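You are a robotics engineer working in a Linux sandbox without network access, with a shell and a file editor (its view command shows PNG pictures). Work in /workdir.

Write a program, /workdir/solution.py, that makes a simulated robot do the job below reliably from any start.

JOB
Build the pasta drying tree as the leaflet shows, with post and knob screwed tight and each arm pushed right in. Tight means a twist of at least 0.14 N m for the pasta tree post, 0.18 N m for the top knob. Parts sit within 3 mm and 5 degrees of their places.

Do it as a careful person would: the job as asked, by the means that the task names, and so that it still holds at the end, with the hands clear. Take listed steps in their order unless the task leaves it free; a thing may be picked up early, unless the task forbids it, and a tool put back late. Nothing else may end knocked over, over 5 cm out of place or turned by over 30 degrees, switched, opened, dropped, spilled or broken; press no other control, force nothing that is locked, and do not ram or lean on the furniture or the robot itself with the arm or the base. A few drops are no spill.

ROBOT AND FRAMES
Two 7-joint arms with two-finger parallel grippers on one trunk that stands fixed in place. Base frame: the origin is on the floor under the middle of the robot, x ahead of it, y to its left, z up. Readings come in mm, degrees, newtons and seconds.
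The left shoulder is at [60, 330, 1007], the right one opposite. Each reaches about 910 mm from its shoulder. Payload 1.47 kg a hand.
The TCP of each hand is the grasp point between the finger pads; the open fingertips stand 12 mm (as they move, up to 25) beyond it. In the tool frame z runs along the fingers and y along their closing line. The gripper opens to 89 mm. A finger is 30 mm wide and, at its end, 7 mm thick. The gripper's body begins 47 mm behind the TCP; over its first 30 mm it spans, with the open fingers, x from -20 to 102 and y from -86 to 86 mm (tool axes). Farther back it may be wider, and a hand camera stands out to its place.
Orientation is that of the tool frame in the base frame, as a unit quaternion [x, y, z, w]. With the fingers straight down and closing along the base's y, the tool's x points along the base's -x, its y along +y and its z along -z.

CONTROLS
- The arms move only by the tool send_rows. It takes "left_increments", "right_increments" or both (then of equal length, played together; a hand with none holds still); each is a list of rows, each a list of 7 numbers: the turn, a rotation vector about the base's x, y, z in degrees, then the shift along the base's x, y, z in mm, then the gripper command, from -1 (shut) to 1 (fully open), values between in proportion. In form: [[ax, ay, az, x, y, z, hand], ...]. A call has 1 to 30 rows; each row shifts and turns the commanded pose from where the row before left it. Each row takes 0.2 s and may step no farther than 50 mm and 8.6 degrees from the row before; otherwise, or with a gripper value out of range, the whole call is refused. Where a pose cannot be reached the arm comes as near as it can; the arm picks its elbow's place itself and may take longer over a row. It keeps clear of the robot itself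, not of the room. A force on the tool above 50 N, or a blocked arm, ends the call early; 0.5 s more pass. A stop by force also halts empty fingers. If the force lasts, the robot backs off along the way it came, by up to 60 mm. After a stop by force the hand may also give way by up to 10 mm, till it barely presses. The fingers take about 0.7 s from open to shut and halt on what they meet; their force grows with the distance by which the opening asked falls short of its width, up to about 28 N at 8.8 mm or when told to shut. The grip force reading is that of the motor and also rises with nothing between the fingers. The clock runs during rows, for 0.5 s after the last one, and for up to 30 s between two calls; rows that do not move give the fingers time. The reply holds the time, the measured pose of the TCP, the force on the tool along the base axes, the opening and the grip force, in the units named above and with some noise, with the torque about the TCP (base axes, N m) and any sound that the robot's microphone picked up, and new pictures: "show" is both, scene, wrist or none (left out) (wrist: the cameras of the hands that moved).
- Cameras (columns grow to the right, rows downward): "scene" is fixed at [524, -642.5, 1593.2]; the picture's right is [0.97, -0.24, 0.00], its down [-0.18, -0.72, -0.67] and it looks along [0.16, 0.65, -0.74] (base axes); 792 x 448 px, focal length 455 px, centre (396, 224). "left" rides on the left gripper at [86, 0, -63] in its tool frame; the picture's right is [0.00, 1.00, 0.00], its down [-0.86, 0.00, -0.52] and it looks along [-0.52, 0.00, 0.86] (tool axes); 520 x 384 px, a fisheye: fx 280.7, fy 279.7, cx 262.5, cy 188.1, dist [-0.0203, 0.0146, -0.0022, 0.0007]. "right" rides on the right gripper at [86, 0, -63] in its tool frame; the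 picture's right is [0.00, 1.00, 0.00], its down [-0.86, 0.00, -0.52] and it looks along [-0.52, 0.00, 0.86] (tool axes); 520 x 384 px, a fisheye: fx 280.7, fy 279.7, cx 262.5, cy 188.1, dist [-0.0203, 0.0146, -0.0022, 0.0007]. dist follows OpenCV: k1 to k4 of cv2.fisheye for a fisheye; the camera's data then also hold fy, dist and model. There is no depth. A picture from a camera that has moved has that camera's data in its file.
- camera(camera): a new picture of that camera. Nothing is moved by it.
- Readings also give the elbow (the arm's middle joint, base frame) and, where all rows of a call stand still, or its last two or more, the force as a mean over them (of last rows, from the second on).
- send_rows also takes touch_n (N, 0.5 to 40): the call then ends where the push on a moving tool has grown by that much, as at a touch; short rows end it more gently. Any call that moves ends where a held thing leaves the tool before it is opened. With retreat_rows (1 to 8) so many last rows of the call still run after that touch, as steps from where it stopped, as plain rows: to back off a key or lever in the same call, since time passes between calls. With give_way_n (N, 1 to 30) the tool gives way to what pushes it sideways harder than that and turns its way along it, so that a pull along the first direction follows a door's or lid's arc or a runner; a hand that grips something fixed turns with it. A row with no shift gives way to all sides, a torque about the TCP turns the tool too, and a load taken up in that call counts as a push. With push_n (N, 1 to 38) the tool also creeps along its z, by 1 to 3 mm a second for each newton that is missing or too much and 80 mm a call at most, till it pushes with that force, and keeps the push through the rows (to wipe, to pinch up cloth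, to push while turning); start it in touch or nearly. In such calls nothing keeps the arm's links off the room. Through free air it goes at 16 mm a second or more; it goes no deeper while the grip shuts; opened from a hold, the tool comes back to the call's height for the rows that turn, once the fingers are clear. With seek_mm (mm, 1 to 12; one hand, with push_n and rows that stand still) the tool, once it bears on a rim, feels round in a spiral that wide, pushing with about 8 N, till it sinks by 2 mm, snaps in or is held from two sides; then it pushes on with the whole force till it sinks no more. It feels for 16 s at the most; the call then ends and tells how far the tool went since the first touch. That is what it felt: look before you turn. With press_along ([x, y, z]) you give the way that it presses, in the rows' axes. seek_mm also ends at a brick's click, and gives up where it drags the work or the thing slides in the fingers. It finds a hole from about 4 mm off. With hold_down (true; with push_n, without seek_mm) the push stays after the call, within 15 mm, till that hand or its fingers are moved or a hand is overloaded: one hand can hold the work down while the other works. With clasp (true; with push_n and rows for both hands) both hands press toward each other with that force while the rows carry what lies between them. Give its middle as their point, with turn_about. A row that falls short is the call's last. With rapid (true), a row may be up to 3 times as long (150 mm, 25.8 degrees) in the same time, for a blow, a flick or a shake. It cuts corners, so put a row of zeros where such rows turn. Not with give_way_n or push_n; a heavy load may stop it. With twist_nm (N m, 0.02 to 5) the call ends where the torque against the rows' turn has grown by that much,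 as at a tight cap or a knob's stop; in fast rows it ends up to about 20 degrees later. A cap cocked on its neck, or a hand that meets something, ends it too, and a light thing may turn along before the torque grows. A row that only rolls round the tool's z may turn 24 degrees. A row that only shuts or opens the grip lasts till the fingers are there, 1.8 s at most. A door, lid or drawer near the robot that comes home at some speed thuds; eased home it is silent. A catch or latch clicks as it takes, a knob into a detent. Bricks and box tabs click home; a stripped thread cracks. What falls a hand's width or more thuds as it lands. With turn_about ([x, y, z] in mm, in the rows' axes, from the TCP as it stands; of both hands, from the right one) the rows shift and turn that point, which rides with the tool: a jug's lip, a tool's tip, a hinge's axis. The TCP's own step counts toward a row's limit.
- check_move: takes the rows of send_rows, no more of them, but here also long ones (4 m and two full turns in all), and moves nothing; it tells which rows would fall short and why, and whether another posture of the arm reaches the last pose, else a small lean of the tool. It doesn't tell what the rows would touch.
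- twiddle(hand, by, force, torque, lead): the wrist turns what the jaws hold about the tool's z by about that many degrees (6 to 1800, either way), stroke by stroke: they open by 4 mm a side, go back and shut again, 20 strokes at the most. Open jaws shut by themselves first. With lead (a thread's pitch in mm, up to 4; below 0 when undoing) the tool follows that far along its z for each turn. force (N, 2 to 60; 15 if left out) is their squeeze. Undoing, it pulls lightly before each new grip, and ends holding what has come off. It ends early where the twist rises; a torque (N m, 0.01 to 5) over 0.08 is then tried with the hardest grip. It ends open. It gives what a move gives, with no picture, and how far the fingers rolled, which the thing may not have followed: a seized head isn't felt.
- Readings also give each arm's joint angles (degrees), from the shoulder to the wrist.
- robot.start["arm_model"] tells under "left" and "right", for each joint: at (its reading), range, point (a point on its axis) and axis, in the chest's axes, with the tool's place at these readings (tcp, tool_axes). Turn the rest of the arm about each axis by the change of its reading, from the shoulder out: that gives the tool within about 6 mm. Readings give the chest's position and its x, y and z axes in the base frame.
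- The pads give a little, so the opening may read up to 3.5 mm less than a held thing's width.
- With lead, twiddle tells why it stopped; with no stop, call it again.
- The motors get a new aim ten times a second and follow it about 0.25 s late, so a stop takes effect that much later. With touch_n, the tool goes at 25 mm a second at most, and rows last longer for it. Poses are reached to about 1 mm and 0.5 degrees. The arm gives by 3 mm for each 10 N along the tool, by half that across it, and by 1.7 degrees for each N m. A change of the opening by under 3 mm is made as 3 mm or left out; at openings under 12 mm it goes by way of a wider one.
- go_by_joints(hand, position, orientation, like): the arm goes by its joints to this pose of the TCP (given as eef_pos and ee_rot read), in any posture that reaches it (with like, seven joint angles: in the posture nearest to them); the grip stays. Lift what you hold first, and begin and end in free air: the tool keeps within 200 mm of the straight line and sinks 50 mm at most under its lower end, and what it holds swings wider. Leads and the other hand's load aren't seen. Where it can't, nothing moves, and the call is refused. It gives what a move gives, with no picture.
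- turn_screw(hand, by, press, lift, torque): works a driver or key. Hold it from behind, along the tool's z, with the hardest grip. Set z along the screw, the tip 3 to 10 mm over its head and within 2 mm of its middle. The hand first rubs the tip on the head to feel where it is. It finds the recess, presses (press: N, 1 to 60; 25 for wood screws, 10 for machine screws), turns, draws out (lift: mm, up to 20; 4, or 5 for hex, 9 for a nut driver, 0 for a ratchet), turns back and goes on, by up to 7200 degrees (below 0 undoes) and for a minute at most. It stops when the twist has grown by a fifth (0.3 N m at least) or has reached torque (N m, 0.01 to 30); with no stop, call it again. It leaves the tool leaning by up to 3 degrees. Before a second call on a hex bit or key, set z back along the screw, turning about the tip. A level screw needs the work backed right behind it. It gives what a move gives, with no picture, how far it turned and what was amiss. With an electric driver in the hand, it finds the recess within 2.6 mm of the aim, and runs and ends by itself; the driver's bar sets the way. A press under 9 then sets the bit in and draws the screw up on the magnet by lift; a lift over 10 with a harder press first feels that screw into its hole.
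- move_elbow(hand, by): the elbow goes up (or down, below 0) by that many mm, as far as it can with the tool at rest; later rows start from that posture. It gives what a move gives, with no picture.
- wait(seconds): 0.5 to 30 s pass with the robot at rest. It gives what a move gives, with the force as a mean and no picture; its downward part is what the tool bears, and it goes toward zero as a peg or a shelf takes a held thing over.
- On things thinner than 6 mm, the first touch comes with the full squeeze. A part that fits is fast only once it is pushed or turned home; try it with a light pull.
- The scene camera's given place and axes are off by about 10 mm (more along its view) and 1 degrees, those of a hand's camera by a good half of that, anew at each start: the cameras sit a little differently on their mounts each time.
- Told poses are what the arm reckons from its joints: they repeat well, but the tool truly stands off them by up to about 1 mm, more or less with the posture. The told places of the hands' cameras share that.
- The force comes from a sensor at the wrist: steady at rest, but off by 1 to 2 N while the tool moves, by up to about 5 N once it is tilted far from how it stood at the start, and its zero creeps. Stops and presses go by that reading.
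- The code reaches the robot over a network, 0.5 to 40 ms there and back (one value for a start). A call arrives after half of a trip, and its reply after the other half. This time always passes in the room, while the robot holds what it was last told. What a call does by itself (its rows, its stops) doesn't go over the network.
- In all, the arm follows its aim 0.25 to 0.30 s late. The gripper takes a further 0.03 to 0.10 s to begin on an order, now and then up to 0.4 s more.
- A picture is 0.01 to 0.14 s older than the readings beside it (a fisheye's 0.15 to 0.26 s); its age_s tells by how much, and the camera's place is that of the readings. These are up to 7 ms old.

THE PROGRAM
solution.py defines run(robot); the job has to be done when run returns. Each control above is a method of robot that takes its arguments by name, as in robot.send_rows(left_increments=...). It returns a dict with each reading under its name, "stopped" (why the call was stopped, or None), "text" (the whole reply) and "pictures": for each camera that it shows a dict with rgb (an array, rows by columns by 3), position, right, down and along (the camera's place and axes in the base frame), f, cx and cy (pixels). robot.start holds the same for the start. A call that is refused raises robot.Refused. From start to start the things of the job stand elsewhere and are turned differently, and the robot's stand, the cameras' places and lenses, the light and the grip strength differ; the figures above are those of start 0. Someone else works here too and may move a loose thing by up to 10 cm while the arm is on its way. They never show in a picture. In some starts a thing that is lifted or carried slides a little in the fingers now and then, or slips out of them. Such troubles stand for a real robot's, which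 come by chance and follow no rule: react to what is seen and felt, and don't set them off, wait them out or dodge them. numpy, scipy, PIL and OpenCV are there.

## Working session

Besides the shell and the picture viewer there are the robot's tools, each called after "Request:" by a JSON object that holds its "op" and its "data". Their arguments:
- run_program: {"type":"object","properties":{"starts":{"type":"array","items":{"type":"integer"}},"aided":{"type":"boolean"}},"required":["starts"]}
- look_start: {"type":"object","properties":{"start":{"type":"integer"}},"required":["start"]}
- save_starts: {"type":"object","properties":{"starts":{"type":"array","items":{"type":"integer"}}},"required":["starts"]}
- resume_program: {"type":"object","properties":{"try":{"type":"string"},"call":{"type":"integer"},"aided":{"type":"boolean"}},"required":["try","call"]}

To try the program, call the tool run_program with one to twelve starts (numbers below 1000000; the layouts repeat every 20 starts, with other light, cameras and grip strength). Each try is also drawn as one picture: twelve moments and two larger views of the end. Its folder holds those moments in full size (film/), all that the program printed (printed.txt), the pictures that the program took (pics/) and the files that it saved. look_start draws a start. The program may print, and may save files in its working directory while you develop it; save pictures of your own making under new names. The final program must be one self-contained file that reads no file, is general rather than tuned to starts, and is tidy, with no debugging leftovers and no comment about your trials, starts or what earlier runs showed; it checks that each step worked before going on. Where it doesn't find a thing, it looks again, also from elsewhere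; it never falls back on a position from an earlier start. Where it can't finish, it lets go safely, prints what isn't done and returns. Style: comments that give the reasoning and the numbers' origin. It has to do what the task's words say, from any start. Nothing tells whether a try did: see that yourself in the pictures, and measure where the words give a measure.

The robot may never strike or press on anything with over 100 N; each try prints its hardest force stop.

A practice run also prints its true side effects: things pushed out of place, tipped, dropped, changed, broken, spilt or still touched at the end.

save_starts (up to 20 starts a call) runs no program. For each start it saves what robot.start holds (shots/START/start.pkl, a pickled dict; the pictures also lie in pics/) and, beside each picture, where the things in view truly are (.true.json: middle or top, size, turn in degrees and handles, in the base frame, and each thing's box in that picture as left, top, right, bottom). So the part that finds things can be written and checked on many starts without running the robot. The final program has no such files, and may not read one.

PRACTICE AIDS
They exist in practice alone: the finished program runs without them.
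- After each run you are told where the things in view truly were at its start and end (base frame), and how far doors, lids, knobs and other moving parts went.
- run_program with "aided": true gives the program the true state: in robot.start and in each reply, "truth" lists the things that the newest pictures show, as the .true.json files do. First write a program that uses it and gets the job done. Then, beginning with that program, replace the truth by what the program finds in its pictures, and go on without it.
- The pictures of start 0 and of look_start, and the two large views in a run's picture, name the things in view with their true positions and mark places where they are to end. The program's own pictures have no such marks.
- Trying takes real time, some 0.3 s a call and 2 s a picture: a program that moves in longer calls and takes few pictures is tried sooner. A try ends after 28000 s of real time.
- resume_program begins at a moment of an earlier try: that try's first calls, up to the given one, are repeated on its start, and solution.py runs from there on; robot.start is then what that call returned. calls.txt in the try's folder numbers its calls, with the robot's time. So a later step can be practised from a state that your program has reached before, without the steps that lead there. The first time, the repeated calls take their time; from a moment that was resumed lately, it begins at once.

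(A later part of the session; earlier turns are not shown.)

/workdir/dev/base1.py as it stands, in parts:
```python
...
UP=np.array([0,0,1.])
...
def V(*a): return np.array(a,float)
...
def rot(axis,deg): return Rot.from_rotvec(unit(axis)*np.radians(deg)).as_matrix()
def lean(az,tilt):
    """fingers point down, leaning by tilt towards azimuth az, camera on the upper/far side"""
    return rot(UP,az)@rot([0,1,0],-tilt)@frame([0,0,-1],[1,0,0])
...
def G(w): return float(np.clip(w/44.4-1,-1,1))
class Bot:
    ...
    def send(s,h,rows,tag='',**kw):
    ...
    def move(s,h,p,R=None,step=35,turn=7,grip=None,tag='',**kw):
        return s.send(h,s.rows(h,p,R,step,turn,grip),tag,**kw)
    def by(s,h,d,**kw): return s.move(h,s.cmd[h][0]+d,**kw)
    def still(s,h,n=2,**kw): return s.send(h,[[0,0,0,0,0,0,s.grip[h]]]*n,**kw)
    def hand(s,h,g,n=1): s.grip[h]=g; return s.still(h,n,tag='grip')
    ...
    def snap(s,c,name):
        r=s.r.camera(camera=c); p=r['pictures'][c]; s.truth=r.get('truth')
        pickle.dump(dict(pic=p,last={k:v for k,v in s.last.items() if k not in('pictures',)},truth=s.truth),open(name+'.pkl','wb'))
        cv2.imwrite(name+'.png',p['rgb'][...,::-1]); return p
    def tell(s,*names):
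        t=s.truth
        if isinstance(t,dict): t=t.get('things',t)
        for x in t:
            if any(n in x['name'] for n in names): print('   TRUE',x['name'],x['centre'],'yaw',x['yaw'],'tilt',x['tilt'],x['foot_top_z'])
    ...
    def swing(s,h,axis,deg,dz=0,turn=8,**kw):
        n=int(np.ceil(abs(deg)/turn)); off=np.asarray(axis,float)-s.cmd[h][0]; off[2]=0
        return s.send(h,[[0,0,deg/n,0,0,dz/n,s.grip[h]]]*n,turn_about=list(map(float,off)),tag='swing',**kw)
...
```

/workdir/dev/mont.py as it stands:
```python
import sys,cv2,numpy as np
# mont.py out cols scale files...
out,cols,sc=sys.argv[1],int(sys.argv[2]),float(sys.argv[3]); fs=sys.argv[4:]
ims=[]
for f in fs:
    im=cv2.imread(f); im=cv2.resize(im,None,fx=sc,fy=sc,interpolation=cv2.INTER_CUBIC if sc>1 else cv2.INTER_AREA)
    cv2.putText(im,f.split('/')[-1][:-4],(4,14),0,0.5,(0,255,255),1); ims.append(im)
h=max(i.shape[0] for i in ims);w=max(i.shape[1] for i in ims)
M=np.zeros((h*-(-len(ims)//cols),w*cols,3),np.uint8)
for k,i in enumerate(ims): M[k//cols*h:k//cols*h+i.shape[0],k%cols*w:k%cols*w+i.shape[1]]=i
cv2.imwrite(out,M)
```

```bash
cd /workdir; R=$(ls -d runs/* | tail -1); cat $R/log.txt | sed 's/ J \[[^]]*\]//; s/the force on the tool changed by as much as was asked.*/TOUCH/' | cut -c1-330;  python dev/mont.py v/a.png 4 0.9 $R/{q,r,s,t}0.png $R/{q,r,s,t}1.png $R/{q,r,s,t}2.png
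```

```text
grip r at [699.1  87.9 999.6] e [0.  0.1 0. ] a [-0.1  0.  -0.5] F [0.3, -0.2, 0.5] T [0.02, 0.08, 0.0] gap 40.3 0.1 t 209.6
 r at [ 699.    87.7 1069.3] e [-0.1 -0.1 -0.3] a [-0.   0.  -0.6] F [-0.2, 0.0, 0.7] T [0.01, 0.04, -0.02] gap 40.3 0.0 t 210.6
 r at [ 699.2   87.7 1070.4] e [ 0.1 -0.1  0.8] a [-0.   0.  -0.6] F [0.1, -0.1, 0.3] T [0.01, 0.05, -0.01] gap 40.3 0.0 t 212.3
small r at [ 699.1   87.7 1070.3] e [ 0.  -0.1 -0.5] a [-0.1  0.  -0.5] F [0.1, 0.1, 0.3] T [-0.01, 0.04, -0.02] gap 40.3 0.2 t 218.8
small r at [ 699.2   87.9 1071.2] e [ 0.1  0.1 -1.7] a [-0.1  0.  -0.5] F [0.2, 0.1, 0.5] T [-0.01, 0.07, -0.03] gap 40.3 0.1 t 222.3
small r at [ 699.5   88.3 1072.2] e [ 0.4  0.5 -0.7] a [-0.1  0.1 -0.4] F [0.3, -0.3, 0.5] T [0.03, 0.09, 0.01] gap 40.3 0.1 t 228.8
 r at [ 619.8  -60.3 1050.2] e [-0.2 -0.3  0.2] a [ 0.1 -0.2  0. ] F [0.5, -0.4, 0.6] T [0.04, 0.12, 0.02] gap 40.3 0.2 t 230.5
 r at [ 596.5 -116.4  852.6] e [ 0.5 -1.4 -0.4] a [ 0.2 -0.2 -0.1] F [0.2, -0.5, 0.4] T [0.05, 0.08, 0.02] gap 80.5 0.0 t 232.2
 r at [ 596.5 -115.5  772.7] e [ 0.5 -0.5 -0.3] a [ 0.  -0.1 -0. ] F [-0.1, -0.2, -0.3] T [0.03, -0.03, -0.01] gap 80.5 0.1 t 233.8
grip r at [ 596.2 -115.2  773.6] e [ 0.2 -0.2  0.6] a [ 0.1 -0.1  0. ] F [1.0, 1.7, 2.8] T [-0.01, 0.08, -0.02] gap 56.1 27.5 t 234.9
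 r at [ 596.  -116.3  832.8] e [-0.  -1.3 -0.2] a [0.1 0.  0. ] F [0.2, 0.1, -0.2] T [-0.01, 0.04, -0.03] gap 56.1 28.2 t 236.2
 r at [ 639.9  -40.4 1080. ] e [-0.1 -0.4 -0. ] a [0.1 0.  0. ] F [0.3, 0.3, -0.2] T [-0.02, 0.05, -0.05] gap 56.1 28.0 t 238.3
 r at [ 699.3   86.2 1065.8] e [ 0.3 -1.1  0.8] a [ 0.2  0.2 -0.1] F [0.3, -0.2, 0.2] T [0.0, 0.1, 0.01] gap 56.1 27.8 t 240.0
 r at [ 699.2   86.3 1065.3] e [ 0.2 -1.   0.3] a [0.1 0.2 0.1] F [0.1, 0.0, 0.0] T [-0.02, 0.05, -0.02] gap 56.1 27.5 t 241.1
   TRUE six-sided hub [699.0, 86.0, 1049.0] yaw -59.0 tilt 0 [1035.0, 1062.0]
   TRUE pasta tree post [699.0, 87.0, 898.0] yaw -106.0 tilt 0 [768.0, 1028.0]
 r at [698.9  87.1 947.9] e [-0.1 -0.2  6.9] a [ 0.1  0.1 -0.1] F [0.2, -0.3, 0.8] T [-0.02, 0.08, -0.01] gap 56.1 27.7 t 246.9 stopped in row 25 (right hand): TOUCH
 r at [699.   87.1 947.9] e [0.1 0.  0. ] a [0. 0. 0.] F [0.1, -0.2, 0.5] T [-0.02, 0.08, -0.01] gap 56.1 27.6 t 248.0
   TRUE six-sided hub [699.0, 87.0, 931.0] yaw -59.0 tilt 0 [918.0, 944.0]
   TRUE pasta tree post [699.0, 87.0, 898.0] yaw -106.0 tilt 0 [768.0, 1028.0]
push r at [699.2  87.2 947.7] e [ 0.3  0.1 -0.2] a [ 0.4 -0.5  0.1] F [-2.4, -1.0, 9.1] T [-0.13, 0.13, -0.04] gap 56.1 27.8 t 249.8
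   TRUE six-sided hub [699.0, 87.0, 931.0] yaw -59.0 tilt 0 [918.0, 944.0]
   TRUE pasta tree post [699.0, 87.0, 898.0] yaw -106.0 tilt 0 [768.0, 1028.0]
 r at [699.2  87.2 947.7] e [ 0.  0. -1.] a [0. 0. 0.] F [-2.0, -1.0, 8.6] T [-0.04, 0.07, -0.02] gap 56.1 28.1 t 250.5
swing r at [699.7  87.5 947.6] e [ 0.5  0.3 -1.1] a [ 0.  -0.   0.1] F [-2.4, -0.7, 8.2] T [0.02, -0.02, 0.07] gap 56.1 27.8 t 251.8
   TRUE pasta tree foot [699.0, 87.0, 761.0] yaw -167.0 tilt 0 [740.0, 782.0]
   TRUE six-sided hub [699.0, 87.0, 931.0] yaw -67.0 tilt 0 [918.0, 944.0]
   TRUE pasta tree post [699.0, 87.0, 898.0] yaw -106.0 tilt 0 [768.0, 1028.0]
swing r at [699.6  87.7 947.6] e [ 0.4  0.5 -1.1] a [ 0.1 -0.2  0. ] F [-3.1, -0.8, 8.0] T [-0.07, 0.0, -0.08] gap 56.1 28.4 t 253.2
grip r at [699.5  87.7 947.5] e [ 0.3  0.5 -1.2] a [ 0.1 -0.2 -0.1] F [0.1, -0.2, 0.4] T [0.01, 0.04, 0.0] gap 76.6 0.1 t 254.5
 r at [665.5  67.4 982.9] e [ -0.3   0.4 -11.4] a [-0.3  0.4 -0.1] F [0.2, -0.1, 0.3] T [0.0, 0.05, -0.01] gap 76.6 0.1 t 256.2
 r at [ 619.5   19.7 1077.1] e [ -0.5  -0.3 -12.9] a [-0.3  0.4 -0.1] F [0.2, 0.0, 0.0] T [-0.01, 0.04, -0.01] gap 76.6 0.0 t 257.5
   TRUE pasta tree foot [699.0, 87.0, 761.0] yaw -167.0 tilt 0 [740.0, 782.0]
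   TRUE six-sided hub [699.0, 87.0, 931.0] yaw -59.0 tilt 0 [918.0, 944.0]
   TRUE pasta tree post [699.0, 87.0, 898.0] yaw -106.0 tilt 0 [768.0, 1028.0]
 r at [ 619.8  -59.6 1040.2] e [-0.2  0.4 -9.8] a [ 0.1  0.3 -0.2] F [0.3, -0.1, 0.3] T [0.02, 0.07, 0.0] gap 76.6 0.1 t 259.4
 r at [ 791.2 -112.5  847.8] e [  0.2  -0.5 -10.2] a [-0.1  0.5 -0.1] F [0.1, -0.2, -0.1] T [0.02, 0.02, 0.0] gap 52.5 0.0 t 261.6
 r at [ 791.5 -112.3  770.9] e [ 0.5 -0.3 -7.1] a [-0.   0.3 -0.2] F [-1.2, -1.0, 4.1] T [0.03, 0.11, 0.02] gap 52.5 0.2 t 263.0
grip r at [ 791.4 -112.4  772.9] e [ 0.4 -0.4 -5.1] a [ 0.   0.4 -0.1] F [-3.9, -1.2, 7.1] T [-0.08, 0.1, -0.03] gap 26.7 27.8 t 264.3
 r at [ 791.8 -112.2  828. ] e [  0.8  -0.2 -10. ] a [-0.   0.5  0.1] F [0.1, -0.2, 0.3] T [0.02, 0.06, 0.0] gap 26.7 28.4 t 265.8
 r at [ 640.   -40.3 1070.7] e [ 0.  -0.3 -9.3] a [-0.   0.5  0.1] F [0.4, -0.1, 0.3] T [0.01, 0.09, -0.01] gap 26.7 28.3 t 268.2
 r at [ 698.9   87.5 1060.3] e [-0.1  0.2 -9.7] a [-0.1  0.5  0. ] F [0.4, 0.0, 0.1] T [0.0, 0.07, 0.02] gap 26.7 27.7 t 269.9
 r at [ 698.8   87.8 1060. ] e [ -0.2   0.5 -10. ] a [-0.1  0.5  0. ] F [0.3, 0.0, 0.2] T [-0.02, 0.07, 0.0] gap 26.7 28.2 t 271.0
   TRUE spacer sleeve [699.0, 88.0, 1053.0] yaw -74.0 tilt 0 [1031.0, 1076.0]
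   TRUE pasta tree post [699.0, 87.0, 898.0] yaw -106.0 tilt 0 [768.0, 1028.0]
 r at [699.3  87.8 973.1] e [0.3 0.5 1.1] a [-0.1  0.5  0. ] F [0.0, -0.5, 1.1] T [-0.03, 0.06, 0.0] gap 26.7 27.8 t 275.6 stopped in row 20 (right hand): TOUCH
 r at [699.3  87.8 973.1] e [0. 0. 0.] a [0. 0. 0.] F [-0.2, -0.6, 0.8] T [-0.02, 0.06, -0.01] gap 26.7 28.1 t 276.8
   TRUE spacer sleeve [699.0, 88.0, 967.0] yaw -74.0 tilt 0 [944.0, 989.0]
   TRUE pasta tree post [699.0, 87.0, 898.0] yaw -106.0 tilt 0 [768.0, 1028.0]
push r at [699.4  87.9 973. ] e [ 0.1  0.1 -0.1] a [ 0.1 -0.5 -0. ] F [-3.1, -2.5, 9.4] T [-0.12, 0.16, -0.02] gap 26.7 27.7 t 278.5
   TRUE spacer sleeve [699.0, 88.0, 966.0] yaw -74.0 tilt 0 [944.0, 989.0]
   TRUE pasta tree post [699.0, 87.0, 898.0] yaw -106.0 tilt 0 [768.0, 1028.0]
grip r at [699.1  87.8 972.9] e [-0.3 -0.1 -0.1] a [ 0. -0.  0.] F [0.4, 0.0, 0.5] T [-0.01, 0.09, 0.01] gap 47.9 0.0 t 279.9
 r at [ 666.2   67.5 1008.9] e [ -0.2  -0.5 -10.1] a [-0.4  0.5  0.1] F [0.4, 0.0, 0.8] T [-0.03, 0.1, 0.0] gap 47.9 0.1 t 280.9
 r at [ 619.    19.  1080.2] e [-1.  -1.  -9.8] a [-0.3  0.5  0.1] F [0.3, -0.2, 0.6] T [0.01, 0.09, 0.01] gap 47.9 0.1 t 282.2
   TRUE pasta tree foot [699.0, 87.0, 761.0] yaw -167.0 tilt 0 [740.0, 782.0]
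   TRUE spacer sleeve [699.0, 88.0, 967.0] yaw -74.0 tilt 0 [944.0, 989.0]
   TRUE pasta tree post [699.0, 87.0, 898.0] yaw -106.0 tilt 0 [768.0, 1028.0]
 r at [ 619.5  -60.3 1039.9] e [ -0.5  -0.3 -10.1] a [-0.   0.2 -0.3] F [0.3, 0.0, 0.2] T [0.01, 0.06, -0.02] gap 47.9 0.1 t 283.7
 r at [ 696.  -113.3  843. ] e [ -0.   -0.3 -10. ] a [-0.2  0.4  0.2] F [0.4, 0.0, 0.2] T [0.03, 0.06, -0.01] gap 77.9 0.0 t 285.8
 r at [ 696.5 -113.6  766.1] e [ 0.5 -0.6 -6.9] a [-0.1  0.3  0.2] F [-1.0, -0.6, 4.1] T [0.05, 0.09, 0.01] gap 78.5 1.3 t 287.1
grip r at [ 696.4 -113.6  770.7] e [ 0.4 -0.6 -2.3] a [ 0.   0.1 -0. ] F [-3.6, -2.2, 10.4] T [-0.06, 0.1, 0.03] gap 54.1 27.1 t 289.2
 r at [ 696.2 -114.3  823.1] e [ 0.2 -1.3 -9.9] a [ 0.   0.5 -0. ] F [0.3, -0.1, -0.2] T [0.02, 0.05, -0.01] gap 54.1 27.5 t 290.6
 r at [ 639.4  -41.  1070.6] e [-0.6 -1.  -9.4] a [-0.1  0.5  0. ] F [0.5, 0.0, -0.5] T [-0.01, 0.05, -0.02] gap 54.1 27.9 t 292.8
 r at [ 698.8   85.7 1055.8] e [-0.2 -1.6 -9.2] a [-0.2  0.1 -0.1] F [0.5, -0.1, -0.2] T [-0.01, 0.07, 0.01] gap 54.1 28.0 t 295.0
 r at [ 698.8   85.8 1055.7] e [-0.2 -1.5 -9.3] a [-0.2  0.1 -0.1] F [0.4, -0.1, -0.2] T [0.0, 0.07, 0.01] gap 54.1 27.4 t 296.1
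   TRUE square hub [699.0, 86.0, 1042.0] yaw -59.0 tilt 0 [1029.0, 1055.0]
   TRUE pasta tree post [699.0, 87.0, 898.0] yaw -106.0 tilt 0 [768.0, 1028.0]
 r at [ 698.4   86.7 1016. ] e [-0.6 -0.6  4. ] a [ 0.  -0.1 -0.1] F [0.7, 0.9, 1.6] T [-0.01, 0.08, 0.02] gap 54.1 27.9 t 298.9 stopped in row 11 (right hand): TOUCH
 r at [ 698.5   86.8 1016.2] e [0.1 0.1 0.2] a [-0.3  0.5  0.1] F [1.9, 2.1, 0.7] T [0.05, 0.01, 0.01] gap 54.1 28.1 t 300.0
   TRUE square hub [698.0, 86.0, 1002.0] yaw -59.0 tilt 0 [989.0, 1016.0]
   TRUE pasta tree post [699.0, 87.0, 898.0] yaw -106.0 tilt 0 [768.0, 1028.0]
push r at [ 698.6   86.8 1016. ] e [0.2 0.1 0. ] a [-0.  0. -0.] F [-0.4, 0.7, 9.5] T [-0.01, 0.1, 0.01] gap 54.1 28.4 t 301.8
   TRUE square hub [699.0, 86.0, 1002.0] yaw -59.0 tilt 0 [989.0, 1015.0]
   TRUE pasta tree post [699.0, 87.0, 898.0] yaw -106.0 tilt 0 [768.0, 1028.0]
grip r at [ 698.5   86.7 1015.7] e [-0.1 -0.1 -0.3] a [0. 0. 0.] F [0.3, -0.2, 0.2] T [0.0, 0.05, 0.02] gap 74.2 0.1 t 303.1
 r at [ 665.7   66.  1051.9] e [  0.2  -1.  -10. ] a [-0.3  0.7  0.1] F [0.3, -0.2, 0.3] T [0.01, 0.07, 0.01] gap 74.2 0.1 t 304.8
 r at [ 619.8   19.6 1079.7] e [ -0.2  -0.4 -10.3] a [-0.2  0.3  0.1] F [0.5, -0.2, 0.3] T [0.01, 0.09, 0.02] gap 74.2 0.0 t 306.1
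   TRUE pasta tree foot [699.0, 87.0, 761.0] yaw -167.0 tilt 0 [740.0, 782.0]
   TRUE square hub [699.0, 87.0, 1002.0] yaw -59.0 tilt 0 [989.0, 1015.0]
   TRUE pasta tree post [699.0, 87.0, 898.0] yaw -106.0 tilt 0 [768.0, 1028.0]
```

View /workdir/v/a.png

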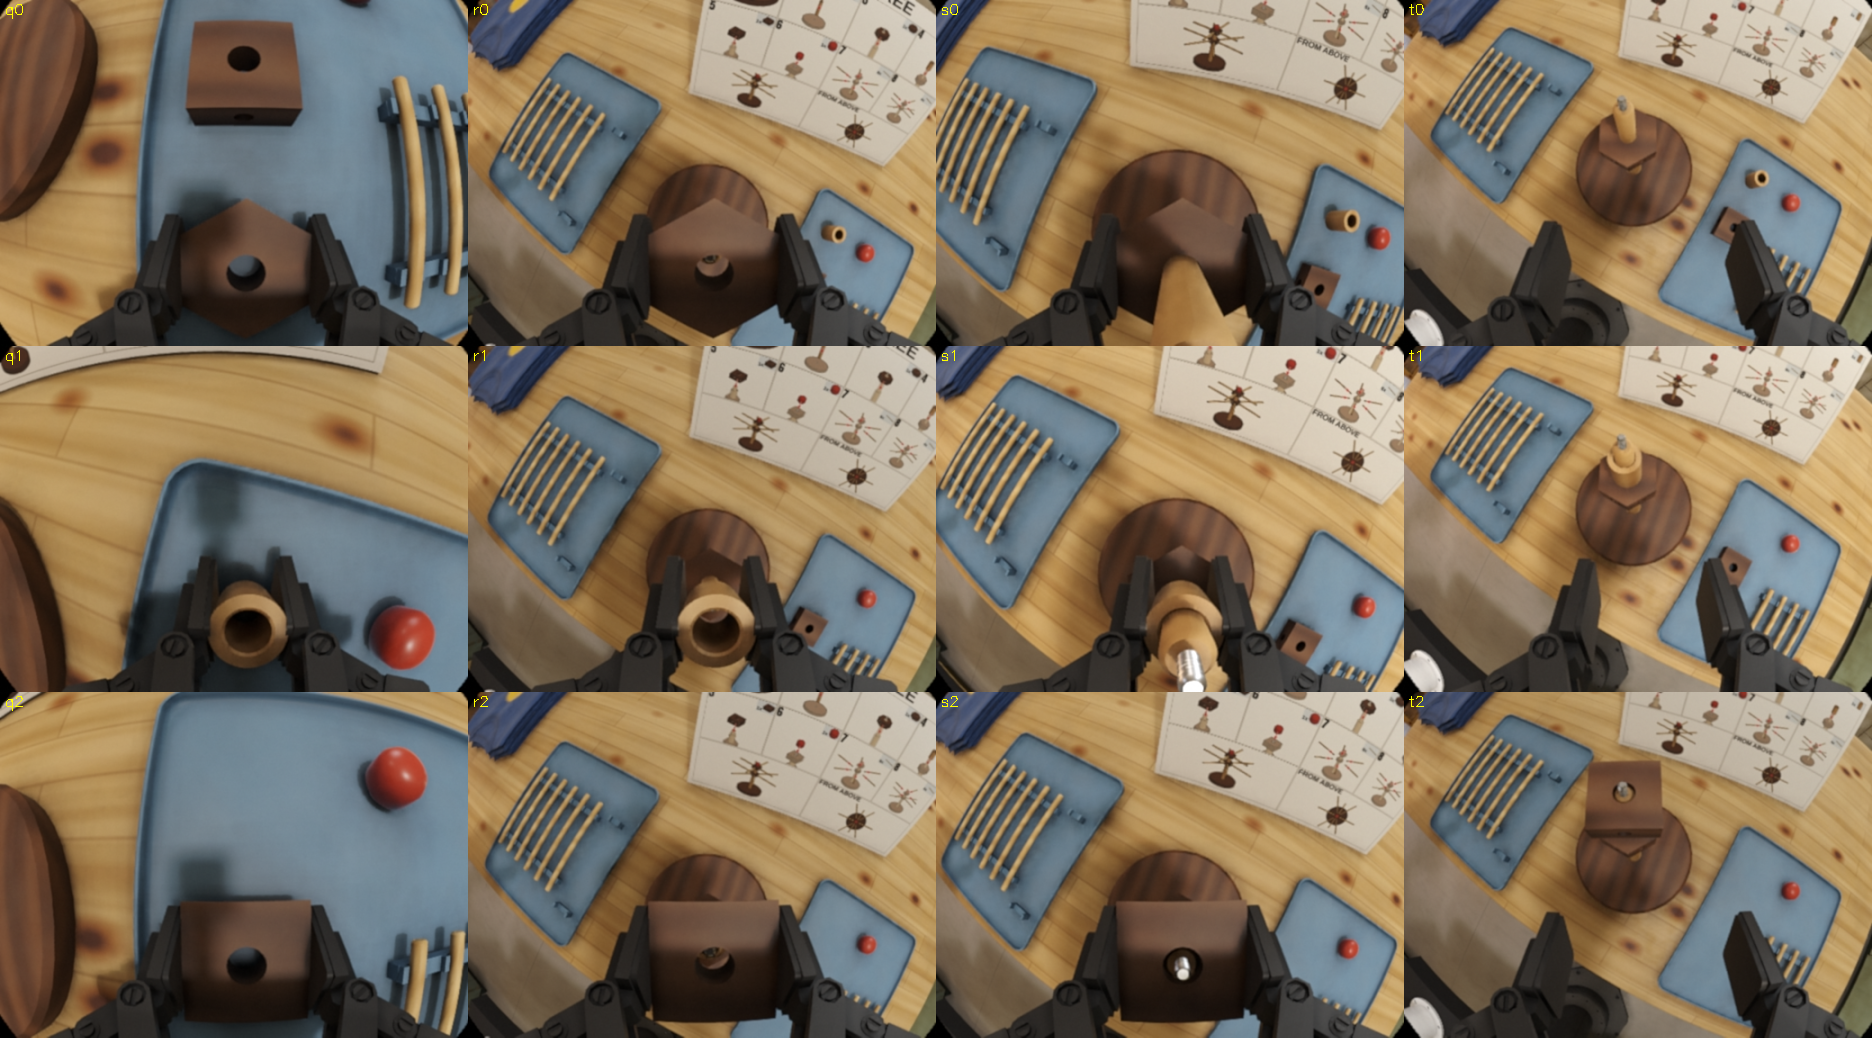

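```bash
cd /workdir; tail -3 runs/007_start0/calls.txt; cat > dev/e7.py <<'EOF'
def run(robot):
    b=Bot(robot); L,Rt='left','right'; b.grip[Rt]=G(74); b.grip[L]=G(60)
    c=V(699,87.3,0); p=V(793,-201,776)
    b.move(Rt,[640,-120,1000],lean(10,40))
    b.move(Rt,p+V(0,0,80),grip=G(56)); b.snap(Rt,'p0')
    b.move(Rt,p,step=20); b.hand(Rt,-1); b.snap(Rt,'q0'); b.tell('knob')
    b.by(Rt,V(0,0,60),step=15); b.move(Rt,[640,-40,1080]); b.move(Rt,c+V(0,0,1028+32+8),lean(31+40,40)); b.still(Rt,3); b.snap(Rt,'r0'); b.tell('knob','post')
    b.move(Rt,c+V(0,0,1040),step=2,touch_n=3); b.still(Rt,3); b.snap(Rt,'s0'); b.tell('knob','post')
    for i in range(24):
        r=b.swing(Rt,c,-80,-0.3,twist_nm=0.15)
        if r['stopped']:
            b.still(Rt,3); b.snap(Rt,'a2'); b.tell('knob','hub','post','foot'); break
        b.hand(Rt,G(44))
        if i%4==0: b.snap(Rt,'a3'); b.tell('knob','hub')
        b.swing(Rt,c,80); b.hand(Rt,-1)
    for i in range(7):
        b.swing(Rt,c,-2); b.snap(Rt,'a2'); b.tell('knob','square','post','foot')
    b.hand(Rt,G(60)); b.by(Rt,V(0,0,50)); b.snap(Rt,'t0'); b.tell('knob','hub','post','foot'); b.still(Rt)
EOF
cat dev/base1.py dev/e7.py > solution.py
```

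```text
202 304.8 s send_rows
203 306.1 s send_rows
204 306.1 s camera
```

Request:
{"op": "resume_program", "data": {"try": "runs/007_start0", "call": 203, "aided": true}}

```text
start 0: the program ran to its end; ended at 451 s after 95 calls; force stops 0; side effects: none; picture: runs/008_start0/film.png
truly, at the start (base frame, mm): pasta tree foot middle [699.0, 87.0, 761.0], turned -164.0 degrees; six-sided hub middle [596.0, -115.0, 757.0], turned -89.0 degrees; long drying arm middle [678.0, 526.0, 761.0], turned -1.0 degrees; long drying arm middle [677.0, 491.0, 761.0], turned -1.0 degrees; long drying arm middle [676.0, 456.0, 761.0], turned -1.0 degrees; long drying arm middle [676.0, 421.0, 761.0], turned -1.0 degrees; long drying arm middle [675.0, 386.0, 761.0], turned -1.0 degrees; long drying arm middle [674.0, 351.0, 761.0], turned -1.0 degrees; square hub middle [696.0, -113.0, 757.0], turned -89.0 degrees; short drying arm middle [632.0, -210.0, 761.0], turned 1.0 degrees; short drying arm middle [633.0, -245.0, 761.0], turned 1.0 degrees; short drying arm middle [634.0, -280.0, 761.0], turned 1.0 degrees; short drying arm middle [634.0, -315.0, 761.0], turned 1.0 degrees; spacer sleeve middle [791.0, -112.0, 766.0], turned -89.0 degrees; pasta tree post middle [673.0, 304.0, 766.0], turned -91.0 degrees; top knob middle [792.0, -202.0, 761.0], turned -89.0 degrees
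truly, at the end (base frame, mm): pasta tree foot middle [696.0, 76.0, 761.0], turned -179.0 degrees; six-sided hub middle [696.0, 77.0, 931.0], turned -71.0 degrees; long drying arm middle [678.0, 526.0, 761.0], turned -1.0 degrees; long drying arm middle [677.0, 491.0, 761.0], turned -1.0 degrees; long drying arm middle [676.0, 456.0, 761.0], turned -1.0 degrees; long drying arm middle [676.0, 421.0, 761.0], turned -1.0 degrees; long drying arm middle [675.0, 386.0, 761.0], turned -1.0 degrees; long drying arm middle [674.0, 351.0, 761.0], turned -1.0 degrees; square hub middle [696.0, 77.0, 1002.0], turned -70.0 degrees; short drying arm middle [633.0, -210.0, 761.0], turned 1.0 degrees; short drying arm middle [633.0, -245.0, 761.0], turned 1.0 degrees; short drying arm middle [634.0, -280.0, 761.0], turned 1.0 degrees; short drying arm middle [634.0, -315.0, 761.0], turned 1.0 degrees; spacer sleeve middle [696.0, 77.0, 967.0], turned -85.0 degrees; pasta tree post middle [696.0, 76.0, 898.0], turned -118.0 degrees; top knob middle [696.0, 76.0, 1035.0], turned -104.0 degrees
```

```bash
cd /workdir; cat > dev/lg.sh <<'EOF'
R=${1:-$(ls -d runs/* | tail -1)}; cat $R/log.txt | sed 's/ J \[[^]]*\]//; s/the force on the tool changed by as much as was asked.*/TOUCH/; s/the torque grew by the amount asked.*/TWIST/; s/pasta tree //; s/ drying//;s/\.0\]/]/g; s/\.0,/,/g' | cut -c1-300
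EOF
R=$(ls -d runs/* | tail -1); sh dev/lg.sh > /tmp/l; head -24 /tmp/l; echo ...; grep 'TRUE.*\(knob\|square\)' /tmp/l | head -16; tail -60 /tmp/l | grep -v 'TRUE post\|TRUE foot';  python dev/mont.py v/a.png 3 0.9 $R/{p,q,r,s,t}0.png $R/a2.png
```

```text
 r at [ 640.4 -119.9 1000. ] e [0.4 0.1 0. ] a [-0.  -0.   0.1] F [0.3, 0.2, 0.1] T [-0.02, 0.07, -0.03] gap 74.2 0.2 t 307.6
 r at [ 793.1 -201.7  855.6] e [ 0.1 -0.7 -0.4] a [-0.1  0.1 -0. ] F [0.3, -0.5, -0.4] T [0.05, 0.03, 0.03] gap 56.4 0.1 t 309.6
 r at [ 793.5 -200.7  776.1] e [0.5 0.3 0.1] a [-0.  -0.1  0.1] F [0.3, 0.2, 0.3] T [-0.01, 0.07, -0.03] gap 56.4 0.1 t 311.0
grip r at [ 793.2 -201.1  776.2] e [ 0.2 -0.1  0.2] a [-0.1 -0.1 -0. ] F [0.6, 0.1, 0.5] T [0.02, 0.07, 0] gap 33.3 27.3 t 311.9
   TRUE top knob [793, -201, 761] yaw -89.0 tilt 0 [744, 778]
 r at [ 793.2 -200.4  835.2] e [ 0.2  0.6 -0.8] a [-0.1 -0.  -0. ] F [0.7, 0, -0.1] T [0.01, 0.1, -0.01] gap 33.3 28.5 t 313.2
 r at [ 640.   -40.1 1080.3] e [-0.  -0.1  0.3] a [-0.1 -0.  -0. ] F [0.7, -0.2, 0.1] T [0.01, 0.11, 0.01] gap 33.3 27.8 t 315.8
 r at [ 699.7   87.3 1068.5] e [0.7 0.  0.5] a [-0.   0.1  0.1] F [0.1, 0.1, -0.1] T [-0.02, 0.01, -0.02] gap 33.3 27.7 t 318.2
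 r at [ 699.9   87.  1068.4] e [ 0.9 -0.3  0.4] a [ 0.1 -0.2 -0.1] F [0.2, -0.3, 0.3] T [-0.02, 0.04, 0] gap 33.3 27.8 t 319.3
   TRUE post [699, 87, 898] yaw -106.0 tilt 0 [768, 1028]
   TRUE top knob [700, 86, 1053] yaw -28.0 tilt 0 [1036, 1070]
 r at [ 699.3   87.1 1057.8] e [ 0.3 -0.2 17.8] a [-0.  -0.  -0.2] F [0, 0.5, -0.4] T [-0.03, 0.06, 0.01] gap 33.3 27.7 t 321.5 stopped in row 8 (right hand): TOUCH
 r at [ 699.4   87.  1058.7] e [ 0.1 -0.1  0.9] a [ 0.1 -0.1  0. ] F [0.2, 0.1, 0.3] T [-0.01, 0.06, 0.02] gap 33.3 27.6 t 322.6
   TRUE post [699, 87, 898] yaw -106.0 tilt 0 [768, 1028]
   TRUE top knob [699, 86, 1044] yaw -28.0 tilt 0 [1026, 1061]
swing r at [ 699.7   86.5 1058.5] e [ 0.8 -0.5  1. ] a [0.2 0.1 0.3] F [0.3, -0.1, 0.4] T [0.04, 0.1, -0.02] gap 33.3 27.9 t 326.3
grip r at [ 699.7   86.7 1058.6] e [ 0.8 -0.3  1.1] a [0.2 0.1 0.4] F [0.3, -0.4, 0.2] T [0.06, 0.06, 0.01] gap 44.6 0.0 t 327.2
   TRUE six-sided hub [699, 87, 931] yaw -59.0 tilt 0 [918, 944]
   TRUE square hub [699, 87, 1002] yaw -59.0 tilt 0 [989, 1015]
   TRUE top knob [699, 87, 1038] yaw -112.0 tilt 0 [1021, 1055]
swing r at [ 699.5   87.  1058.4] e [ 0.2 -0.1  0.9] a [ 0.1 -0.   0.3] F [0.5, 0.1, 0.5] T [-0.06, 0.08, 0.02] gap 44.6 0.0 t 329.8
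grip r at [ 699.    87.2 1058.6] e [-0.3  0.1  1.1] a [-0.3 -0.   0.2] F [-1.2, -0.3, 0.3] T [-0.06, -0.02, -0.01] gap 32.3 26.8 t 331.2
swing r at [ 699.2   86.9 1058.6] e [ 0.3 -0.1  1.4] a [0.3 0.2 0.2] F [1.3, 2.3, 0.6] T [-0.07, 0.15, -0.03] gap 32.3 27.5 t 334.9
grip r at [ 699.2   87.  1058.5] e [0.3 0.  1.3] a [0.1 0.2 0.3] F [0.3, 0.2, 0.4] T [0.01, 0.09, -0.03] gap 43.6 0.0 t 335.8
...
   TRUE top knob [793, -201, 761] yaw -89.0 tilt 0 [744, 778]
   TRUE top knob [700, 86, 1053] yaw -28.0 tilt 0 [1036, 1070]
   TRUE top knob [699, 86, 1044] yaw -28.0 tilt 0 [1026, 1061]
   TRUE square hub [699, 87, 1002] yaw -59.0 tilt 0 [989, 1015]
   TRUE top knob [699, 87, 1038] yaw -112.0 tilt 0 [1021, 1055]
   TRUE square hub [702, 87, 1002] yaw -62.0 tilt 0 [989, 1015]
   TRUE top knob [702, 87, 1037] yaw -70.0 tilt 0 [1020, 1054]
   TRUE square hub [700, 83, 1002] yaw -65.0 tilt 0 [989, 1015]
   TRUE top knob [700, 83, 1036] yaw -25.0 tilt 0 [1019, 1053]
   TRUE square hub [697, 79, 1002] yaw -68.0 tilt 0 [989, 1015]
   TRUE top knob [697, 79, 1035] yaw 13.0 tilt 0 [1018, 1052]
   TRUE square hub [695, 78, 1003] yaw -69.0 tilt 0 [989, 1016]
   TRUE top knob [695, 78, 1036] yaw -90.0 tilt 0 [1018, 1053]
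   TRUE square hub [695, 79, 1003] yaw -69.0 tilt 1 [990, 1016]
   TRUE top knob [694, 78, 1036] yaw -92.0 tilt 1 [1019, 1053]
   TRUE square hub [695, 78, 1003] yaw -69.0 tilt 0 [989, 1016]
grip r at [ 700.9   83.2 1060.1] e [ 2.  -3.8  6.2] a [0.4 0.1 0.5] F [0.4, 0, 0.3] T [0, 0.09, -0.03] gap 44.6 0.0 t 425.6
   TRUE six-sided hub [698, 79, 931] yaw -69.0 tilt 0 [918, 944]
   TRUE square hub [697, 79, 1002] yaw -68.0 tilt 0 [989, 1015]
   TRUE top knob [697, 79, 1035] yaw 13.0 tilt 0 [1018, 1052]
swing r at [ 698.7   87.2 1057.8] e [-0.6  0.1  3.9] a [-0.4 -0.2  0.2] F [0.4, 0, 0.5] T [-0.07, 0.07, 0.01] gap 44.6 0.0 t 428.3
grip r at [ 700.1   86.7 1058.6] e [ 0.8 -0.4  4.7] a [-0.2 -0.   0.1] F [3.2, 1.3, 0.7] T [-0.09, -0.07, 0.02] gap 31.7 28.4 t 429.9
swing r at [ 700.8   83.3 1063. ] e [ 1.9 -3.7  9.4] a [-0.  -0.5  0.2] F [3.3, -3.1, 4.5] T [-0.13, 0.07, 0.01] gap 29.7 27.5 t 433.2
grip r at [ 702.9   81.4 1062.8] e [ 4.  -5.6  9.2] a [-0.5 -0.7  0.1] F [0.5, 0, 0] T [0.01, 0.06, -0.02] gap 43.6 0.0 t 435.1
swing r at [ 698.4   87.4 1058.5] e [-0.9  0.3  4.9] a [ 0.1 -0.1  0.5] F [0.1, 0.2, 0.6] T [-0.07, 0.04, -0.01] gap 43.6 0.2 t 437.6
grip r at [ 699.5   86.3 1058.8] e [ 0.2 -0.8  5.2] a [ 0.1 -0.1  0.4] F [2.7, -0.3, 0.4] T [-0.01, 0.08, -0.01] gap 32.0 28.1 t 438.6
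swing r at [ 702.    82.2 1059.7] e [ 3.1 -4.8  6.4] a [-0.6 -0.2 27.1] F [2, -1.6, -0.5] T [-0.18, -0.09, -0.02] gap 32.0 27.7 t 441.5 stopped in row 9 (right hand): TWIST
 r at [ 703.2   80.7 1059.1] e [ 1.2 -1.5 -0.6] a [ 0.1  0.2 -0.1] F [2.6, -1.7, -0.1] T [-0.08, 0.01, 0.02] gap 32.0 28.1 t 442.6
   TRUE six-sided hub [696, 78, 932] yaw -70.0 tilt 0 [918, 945]
   TRUE square hub [695, 78, 1003] yaw -69.0 tilt 0 [989, 1016]
   TRUE top knob [695, 78, 1036] yaw -90.0 tilt 0 [1018, 1053]
swing r at [ 702.3   80.9 1059.5] e [ 0.5 -1.2 -0.2] a [ 0.1  0.  -0.3] F [2.6, -1.6, -0.3] T [-0.06, 0, 0.02] gap 32.0 27.6 t 443.3
   TRUE square hub [695, 79, 1003] yaw -69.0 tilt 1 [990, 1016]
   TRUE top knob [694, 78, 1036] yaw -92.0 tilt 1 [1019, 1053]
swing r at [ 702.9   80.  1059.2] e [ 1.3 -2.  -0.5] a [ 0.2  0.1 -0.3] F [2.5, -2.4, -0.3] T [-0.13, 0.08, 0.05] gap 32.0 27.4 t 444.1
   TRUE square hub [695, 78, 1003] yaw -69.0 tilt 0 [989, 1016]
   TRUE top knob [694, 78, 1036] yaw -94.0 tilt 0 [1018, 1053]
swing r at [ 702.4   80.3 1059.5] e [ 0.9 -1.6 -0.2] a [ 0.1  0.2 -0.3] F [2.6, -2, -0.3] T [-0.08, 0.06, 0.03] gap 32.0 28.2 t 444.8
   TRUE square hub [694, 79, 1003] yaw -70.0 tilt 1 [990, 1016]
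   TRUE top knob [694, 78, 1036] yaw -96.0 tilt 1 [1019, 1053]
swing r at [ 702.1   80.5 1059.6] e [ 0.8 -1.3 -0.1] a [ 0.  -0.1 -0.1] F [2.4, -2.1, 0.5] T [-0.06, 0.07, 0.03] gap 32.0 27.6 t 445.5
   TRUE square hub [694, 79, 1003] yaw -70.0 tilt 1 [990, 1016]
   TRUE top knob [694, 79, 1036] yaw -98.0 tilt 1 [1019, 1053]
swing r at [ 702.1   80.2 1059.7] e [ 1.  -1.6  0. ] a [-0.  -0.1 -0.3] F [2.2, -2.1, -0.8] T [-0.09, 0.02, 0.05] gap 32.0 28.4 t 446.3
   TRUE square hub [694, 79, 1003] yaw -70.0 tilt 1 [990, 1016]
   TRUE top knob [694, 79, 1036] yaw -100.0 tilt 1 [1019, 1053]
swing r at [ 701.8   80.  1059.7] e [ 0.9 -1.7  0. ] a [ 0.   0.  -0.1] F [2.3, -2.1, 0.4] T [-0.13, 0.01, 0.02] gap 32.0 28.1 t 447.0
   TRUE square hub [694, 79, 1003] yaw -70.0 tilt 1 [990, 1017]
   TRUE top knob [693, 79, 1036] yaw -102.0 tilt 1 [1019, 1053]
swing r at [ 702.1   79.8 1059.6] e [ 1.4 -1.8 -0.1] a [ 0.  -0.1 -0.1] F [2.6, -2.2, 0.7] T [-0.06, 0.03, 0.02] gap 32.0 28.5 t 447.7
   TRUE square hub [694, 79, 1003] yaw -70.0 tilt 1 [990, 1017]
   TRUE top knob [693, 79, 1036] yaw -104.0 tilt 1 [1019, 1053]
grip r at [ 700.4   82.3 1059.7] e [-0.3  0.7  0. ] a [ 0.3  0.2 -0.2] F [0.2, -0.1, 0.3] T [0.01, 0.05, -0.01] gap 59.7 0.0 t 449.1
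 r at [ 701.    81.9 1109.8] e [0.3 0.3 0.1] a [ 0.3  0.2 -0.2] F [0, 0.3, 0.4] T [-0.03, 0.04, -0.05] gap 59.7 0.0 t 450.1
   TRUE six-sided hub [696, 77, 931] yaw -71.0 tilt 0 [918, 944]
   TRUE square hub [696, 77, 1002] yaw -70.0 tilt 0 [989, 1015]
   TRUE top knob [696, 76, 1035] yaw -104.0 tilt 0 [1018, 1052]
 r at [ 701.    81.9 1109.9] e [0.3 0.3 0.2] a [ 0.3  0.2 -0.2] F [0.4, 0.1, 0.4] T [-0.01, 0.1, -0.02] gap 59.7 0.1 t 451.1
```

```bash
cd /workdir; tail -2 runs/008_start0/calls.txt; python - <<'EOF'
s=open('dev/base1.py').read()
s+='''    def stroke(s,h,axis,deg,grip,turn=8.4,**kw):
        n=int(np.ceil(abs(deg)/turn)); off=np.asarray(axis,float)-s.cmd[h][0]; off[2]=0
        return s.send(h,[[0,0,0,0,0,0,grip]]+[[0,0,deg/n,0,0,0,grip]]*n,turn_about=list(map(float,off)),tag='stroke',**kw)
'''
open('dev/base1.py','w').write(s)
EOF
cat > dev/e8.py <<'EOF'
def run(robot):
    b=Bot(robot); L,Rt='left','right'; b.grip[Rt]=G(60); b.grip[L]=G(60)
    c=V(696,76.3,0)
    b.move(L,[620,260,900],lean(-50,35),grip=-1)
    p=c+rot(UP,130)@V(70,0,0)
    b.move(L,p+V(0,0,820)); b.move(L,p+V(0,0,800),step=5)
    for i in range(8): b.by(L,V(0,0,-3)); b.still(L,2,tag='  rest')
    b.move(Rt,c+V(0,0,1100),lean(31+45,30),grip=G(46))
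    z=1035+14
    for i in range(16):
        b.move(Rt,c+V(0,0,z),lean(31+45,30)) if i%4==0 else None
        r=b.stroke(Rt,c,-90,-1,twist_nm=0.15)
        if r['stopped']:
            b.still(Rt,3); b.snap(Rt,'a2'); b.tell('knob','hub','post','foot'); break
        b.stroke(Rt,c,90,G(46)); z-=0.25
        if i%4==0: b.snap(Rt,'a3'); b.tell('knob','hub')
    for i in range(8):
        b.swing(Rt,c,-2); b.snap(Rt,'a2'); b.tell('knob','hub','post','foot')
    b.hand(Rt,G(60)); b.by(Rt,V(0,0,50)); b.snap(Rt,'t0'); b.tell('knob','hub','post','foot'); b.snap('scene','s0'); b.still(Rt)
EOF
cat dev/base1.py dev/e8.py > solution.py
```

```text
297 450.1 s camera
298 451.1 s send_rows
```

Request:
{"op": "resume_program", "data": {"try": "runs/008_start0", "call": 298, "aided": true}}

```text
start 0: the program ran to its end; ended at 575 s after 75 calls; force stops 0; side effects: pasta foot is still touched; pasta long hub is still touched; picture: runs/009_start0/film.png
truly, at the start (base frame, mm): pasta tree foot middle [699.0, 87.0, 761.0], turned -164.0 degrees; six-sided hub middle [596.0, -115.0, 757.0], turned -89.0 degrees; long drying arm middle [678.0, 526.0, 761.0], turned -1.0 degrees; long drying arm middle [677.0, 491.0, 761.0], turned -1.0 degrees; long drying arm middle [676.0, 456.0, 761.0], turned -1.0 degrees; long drying arm middle [676.0, 421.0, 761.0], turned -1.0 degrees; long drying arm middle [675.0, 386.0, 761.0], turned -1.0 degrees; long drying arm middle [674.0, 351.0, 761.0], turned -1.0 degrees; square hub middle [696.0, -113.0, 757.0], turned -89.0 degrees; short drying arm middle [632.0, -210.0, 761.0], turned 1.0 degrees; short drying arm middle [633.0, -245.0, 761.0], turned 1.0 degrees; short drying arm middle [634.0, -280.0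, 761.0], turned 1.0 degrees; short drying arm middle [634.0, -315.0, 761.0], turned 1.0 degrees; spacer sleeve middle [791.0, -112.0, 766.0], turned -89.0 degrees; pasta tree post middle [673.0, 304.0, 766.0], turned -91.0 degrees; top knob middle [792.0, -202.0, 761.0], turned -89.0 degrees
truly, at the end (base frame, mm): pasta tree foot middle [696.0, 76.0, 761.0], turned -179.0 degrees; six-sided hub middle [696.0, 75.0, 931.0], turned -72.0 degrees; long drying arm middle [678.0, 526.0, 761.0], turned -1.0 degrees; long drying arm middle [677.0, 491.0, 761.0], turned -1.0 degrees; long drying arm middle [676.0, 456.0, 761.0], turned -1.0 degrees; long drying arm middle [676.0, 421.0, 761.0], turned -1.0 degrees; long drying arm middle [675.0, 386.0, 761.0], turned -1.0 degrees; long drying arm middle [674.0, 351.0, 761.0], turned -1.0 degrees; square hub middle [697.0, 75.0, 1002.0], turned -70.0 degrees; short drying arm middle [633.0, -210.0, 761.0], turned 1.0 degrees; short drying arm middle [633.0, -245.0, 761.0], turned 1.0 degrees; short drying arm middle [634.0, -280.0, 761.0], turned 1.0 degrees; short drying arm middle [634.0, -315.0, 761.0], turned 1.0 degrees; spacer sleeve middle [696.0, 75.0, 966.0], turned -86.0 degrees; pasta tree post middle [696.0, 76.0, 898.0], turned -125.0 degrees; top knob middle [696.0, 76.0, 1032.0], turned -143.0 degrees
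```

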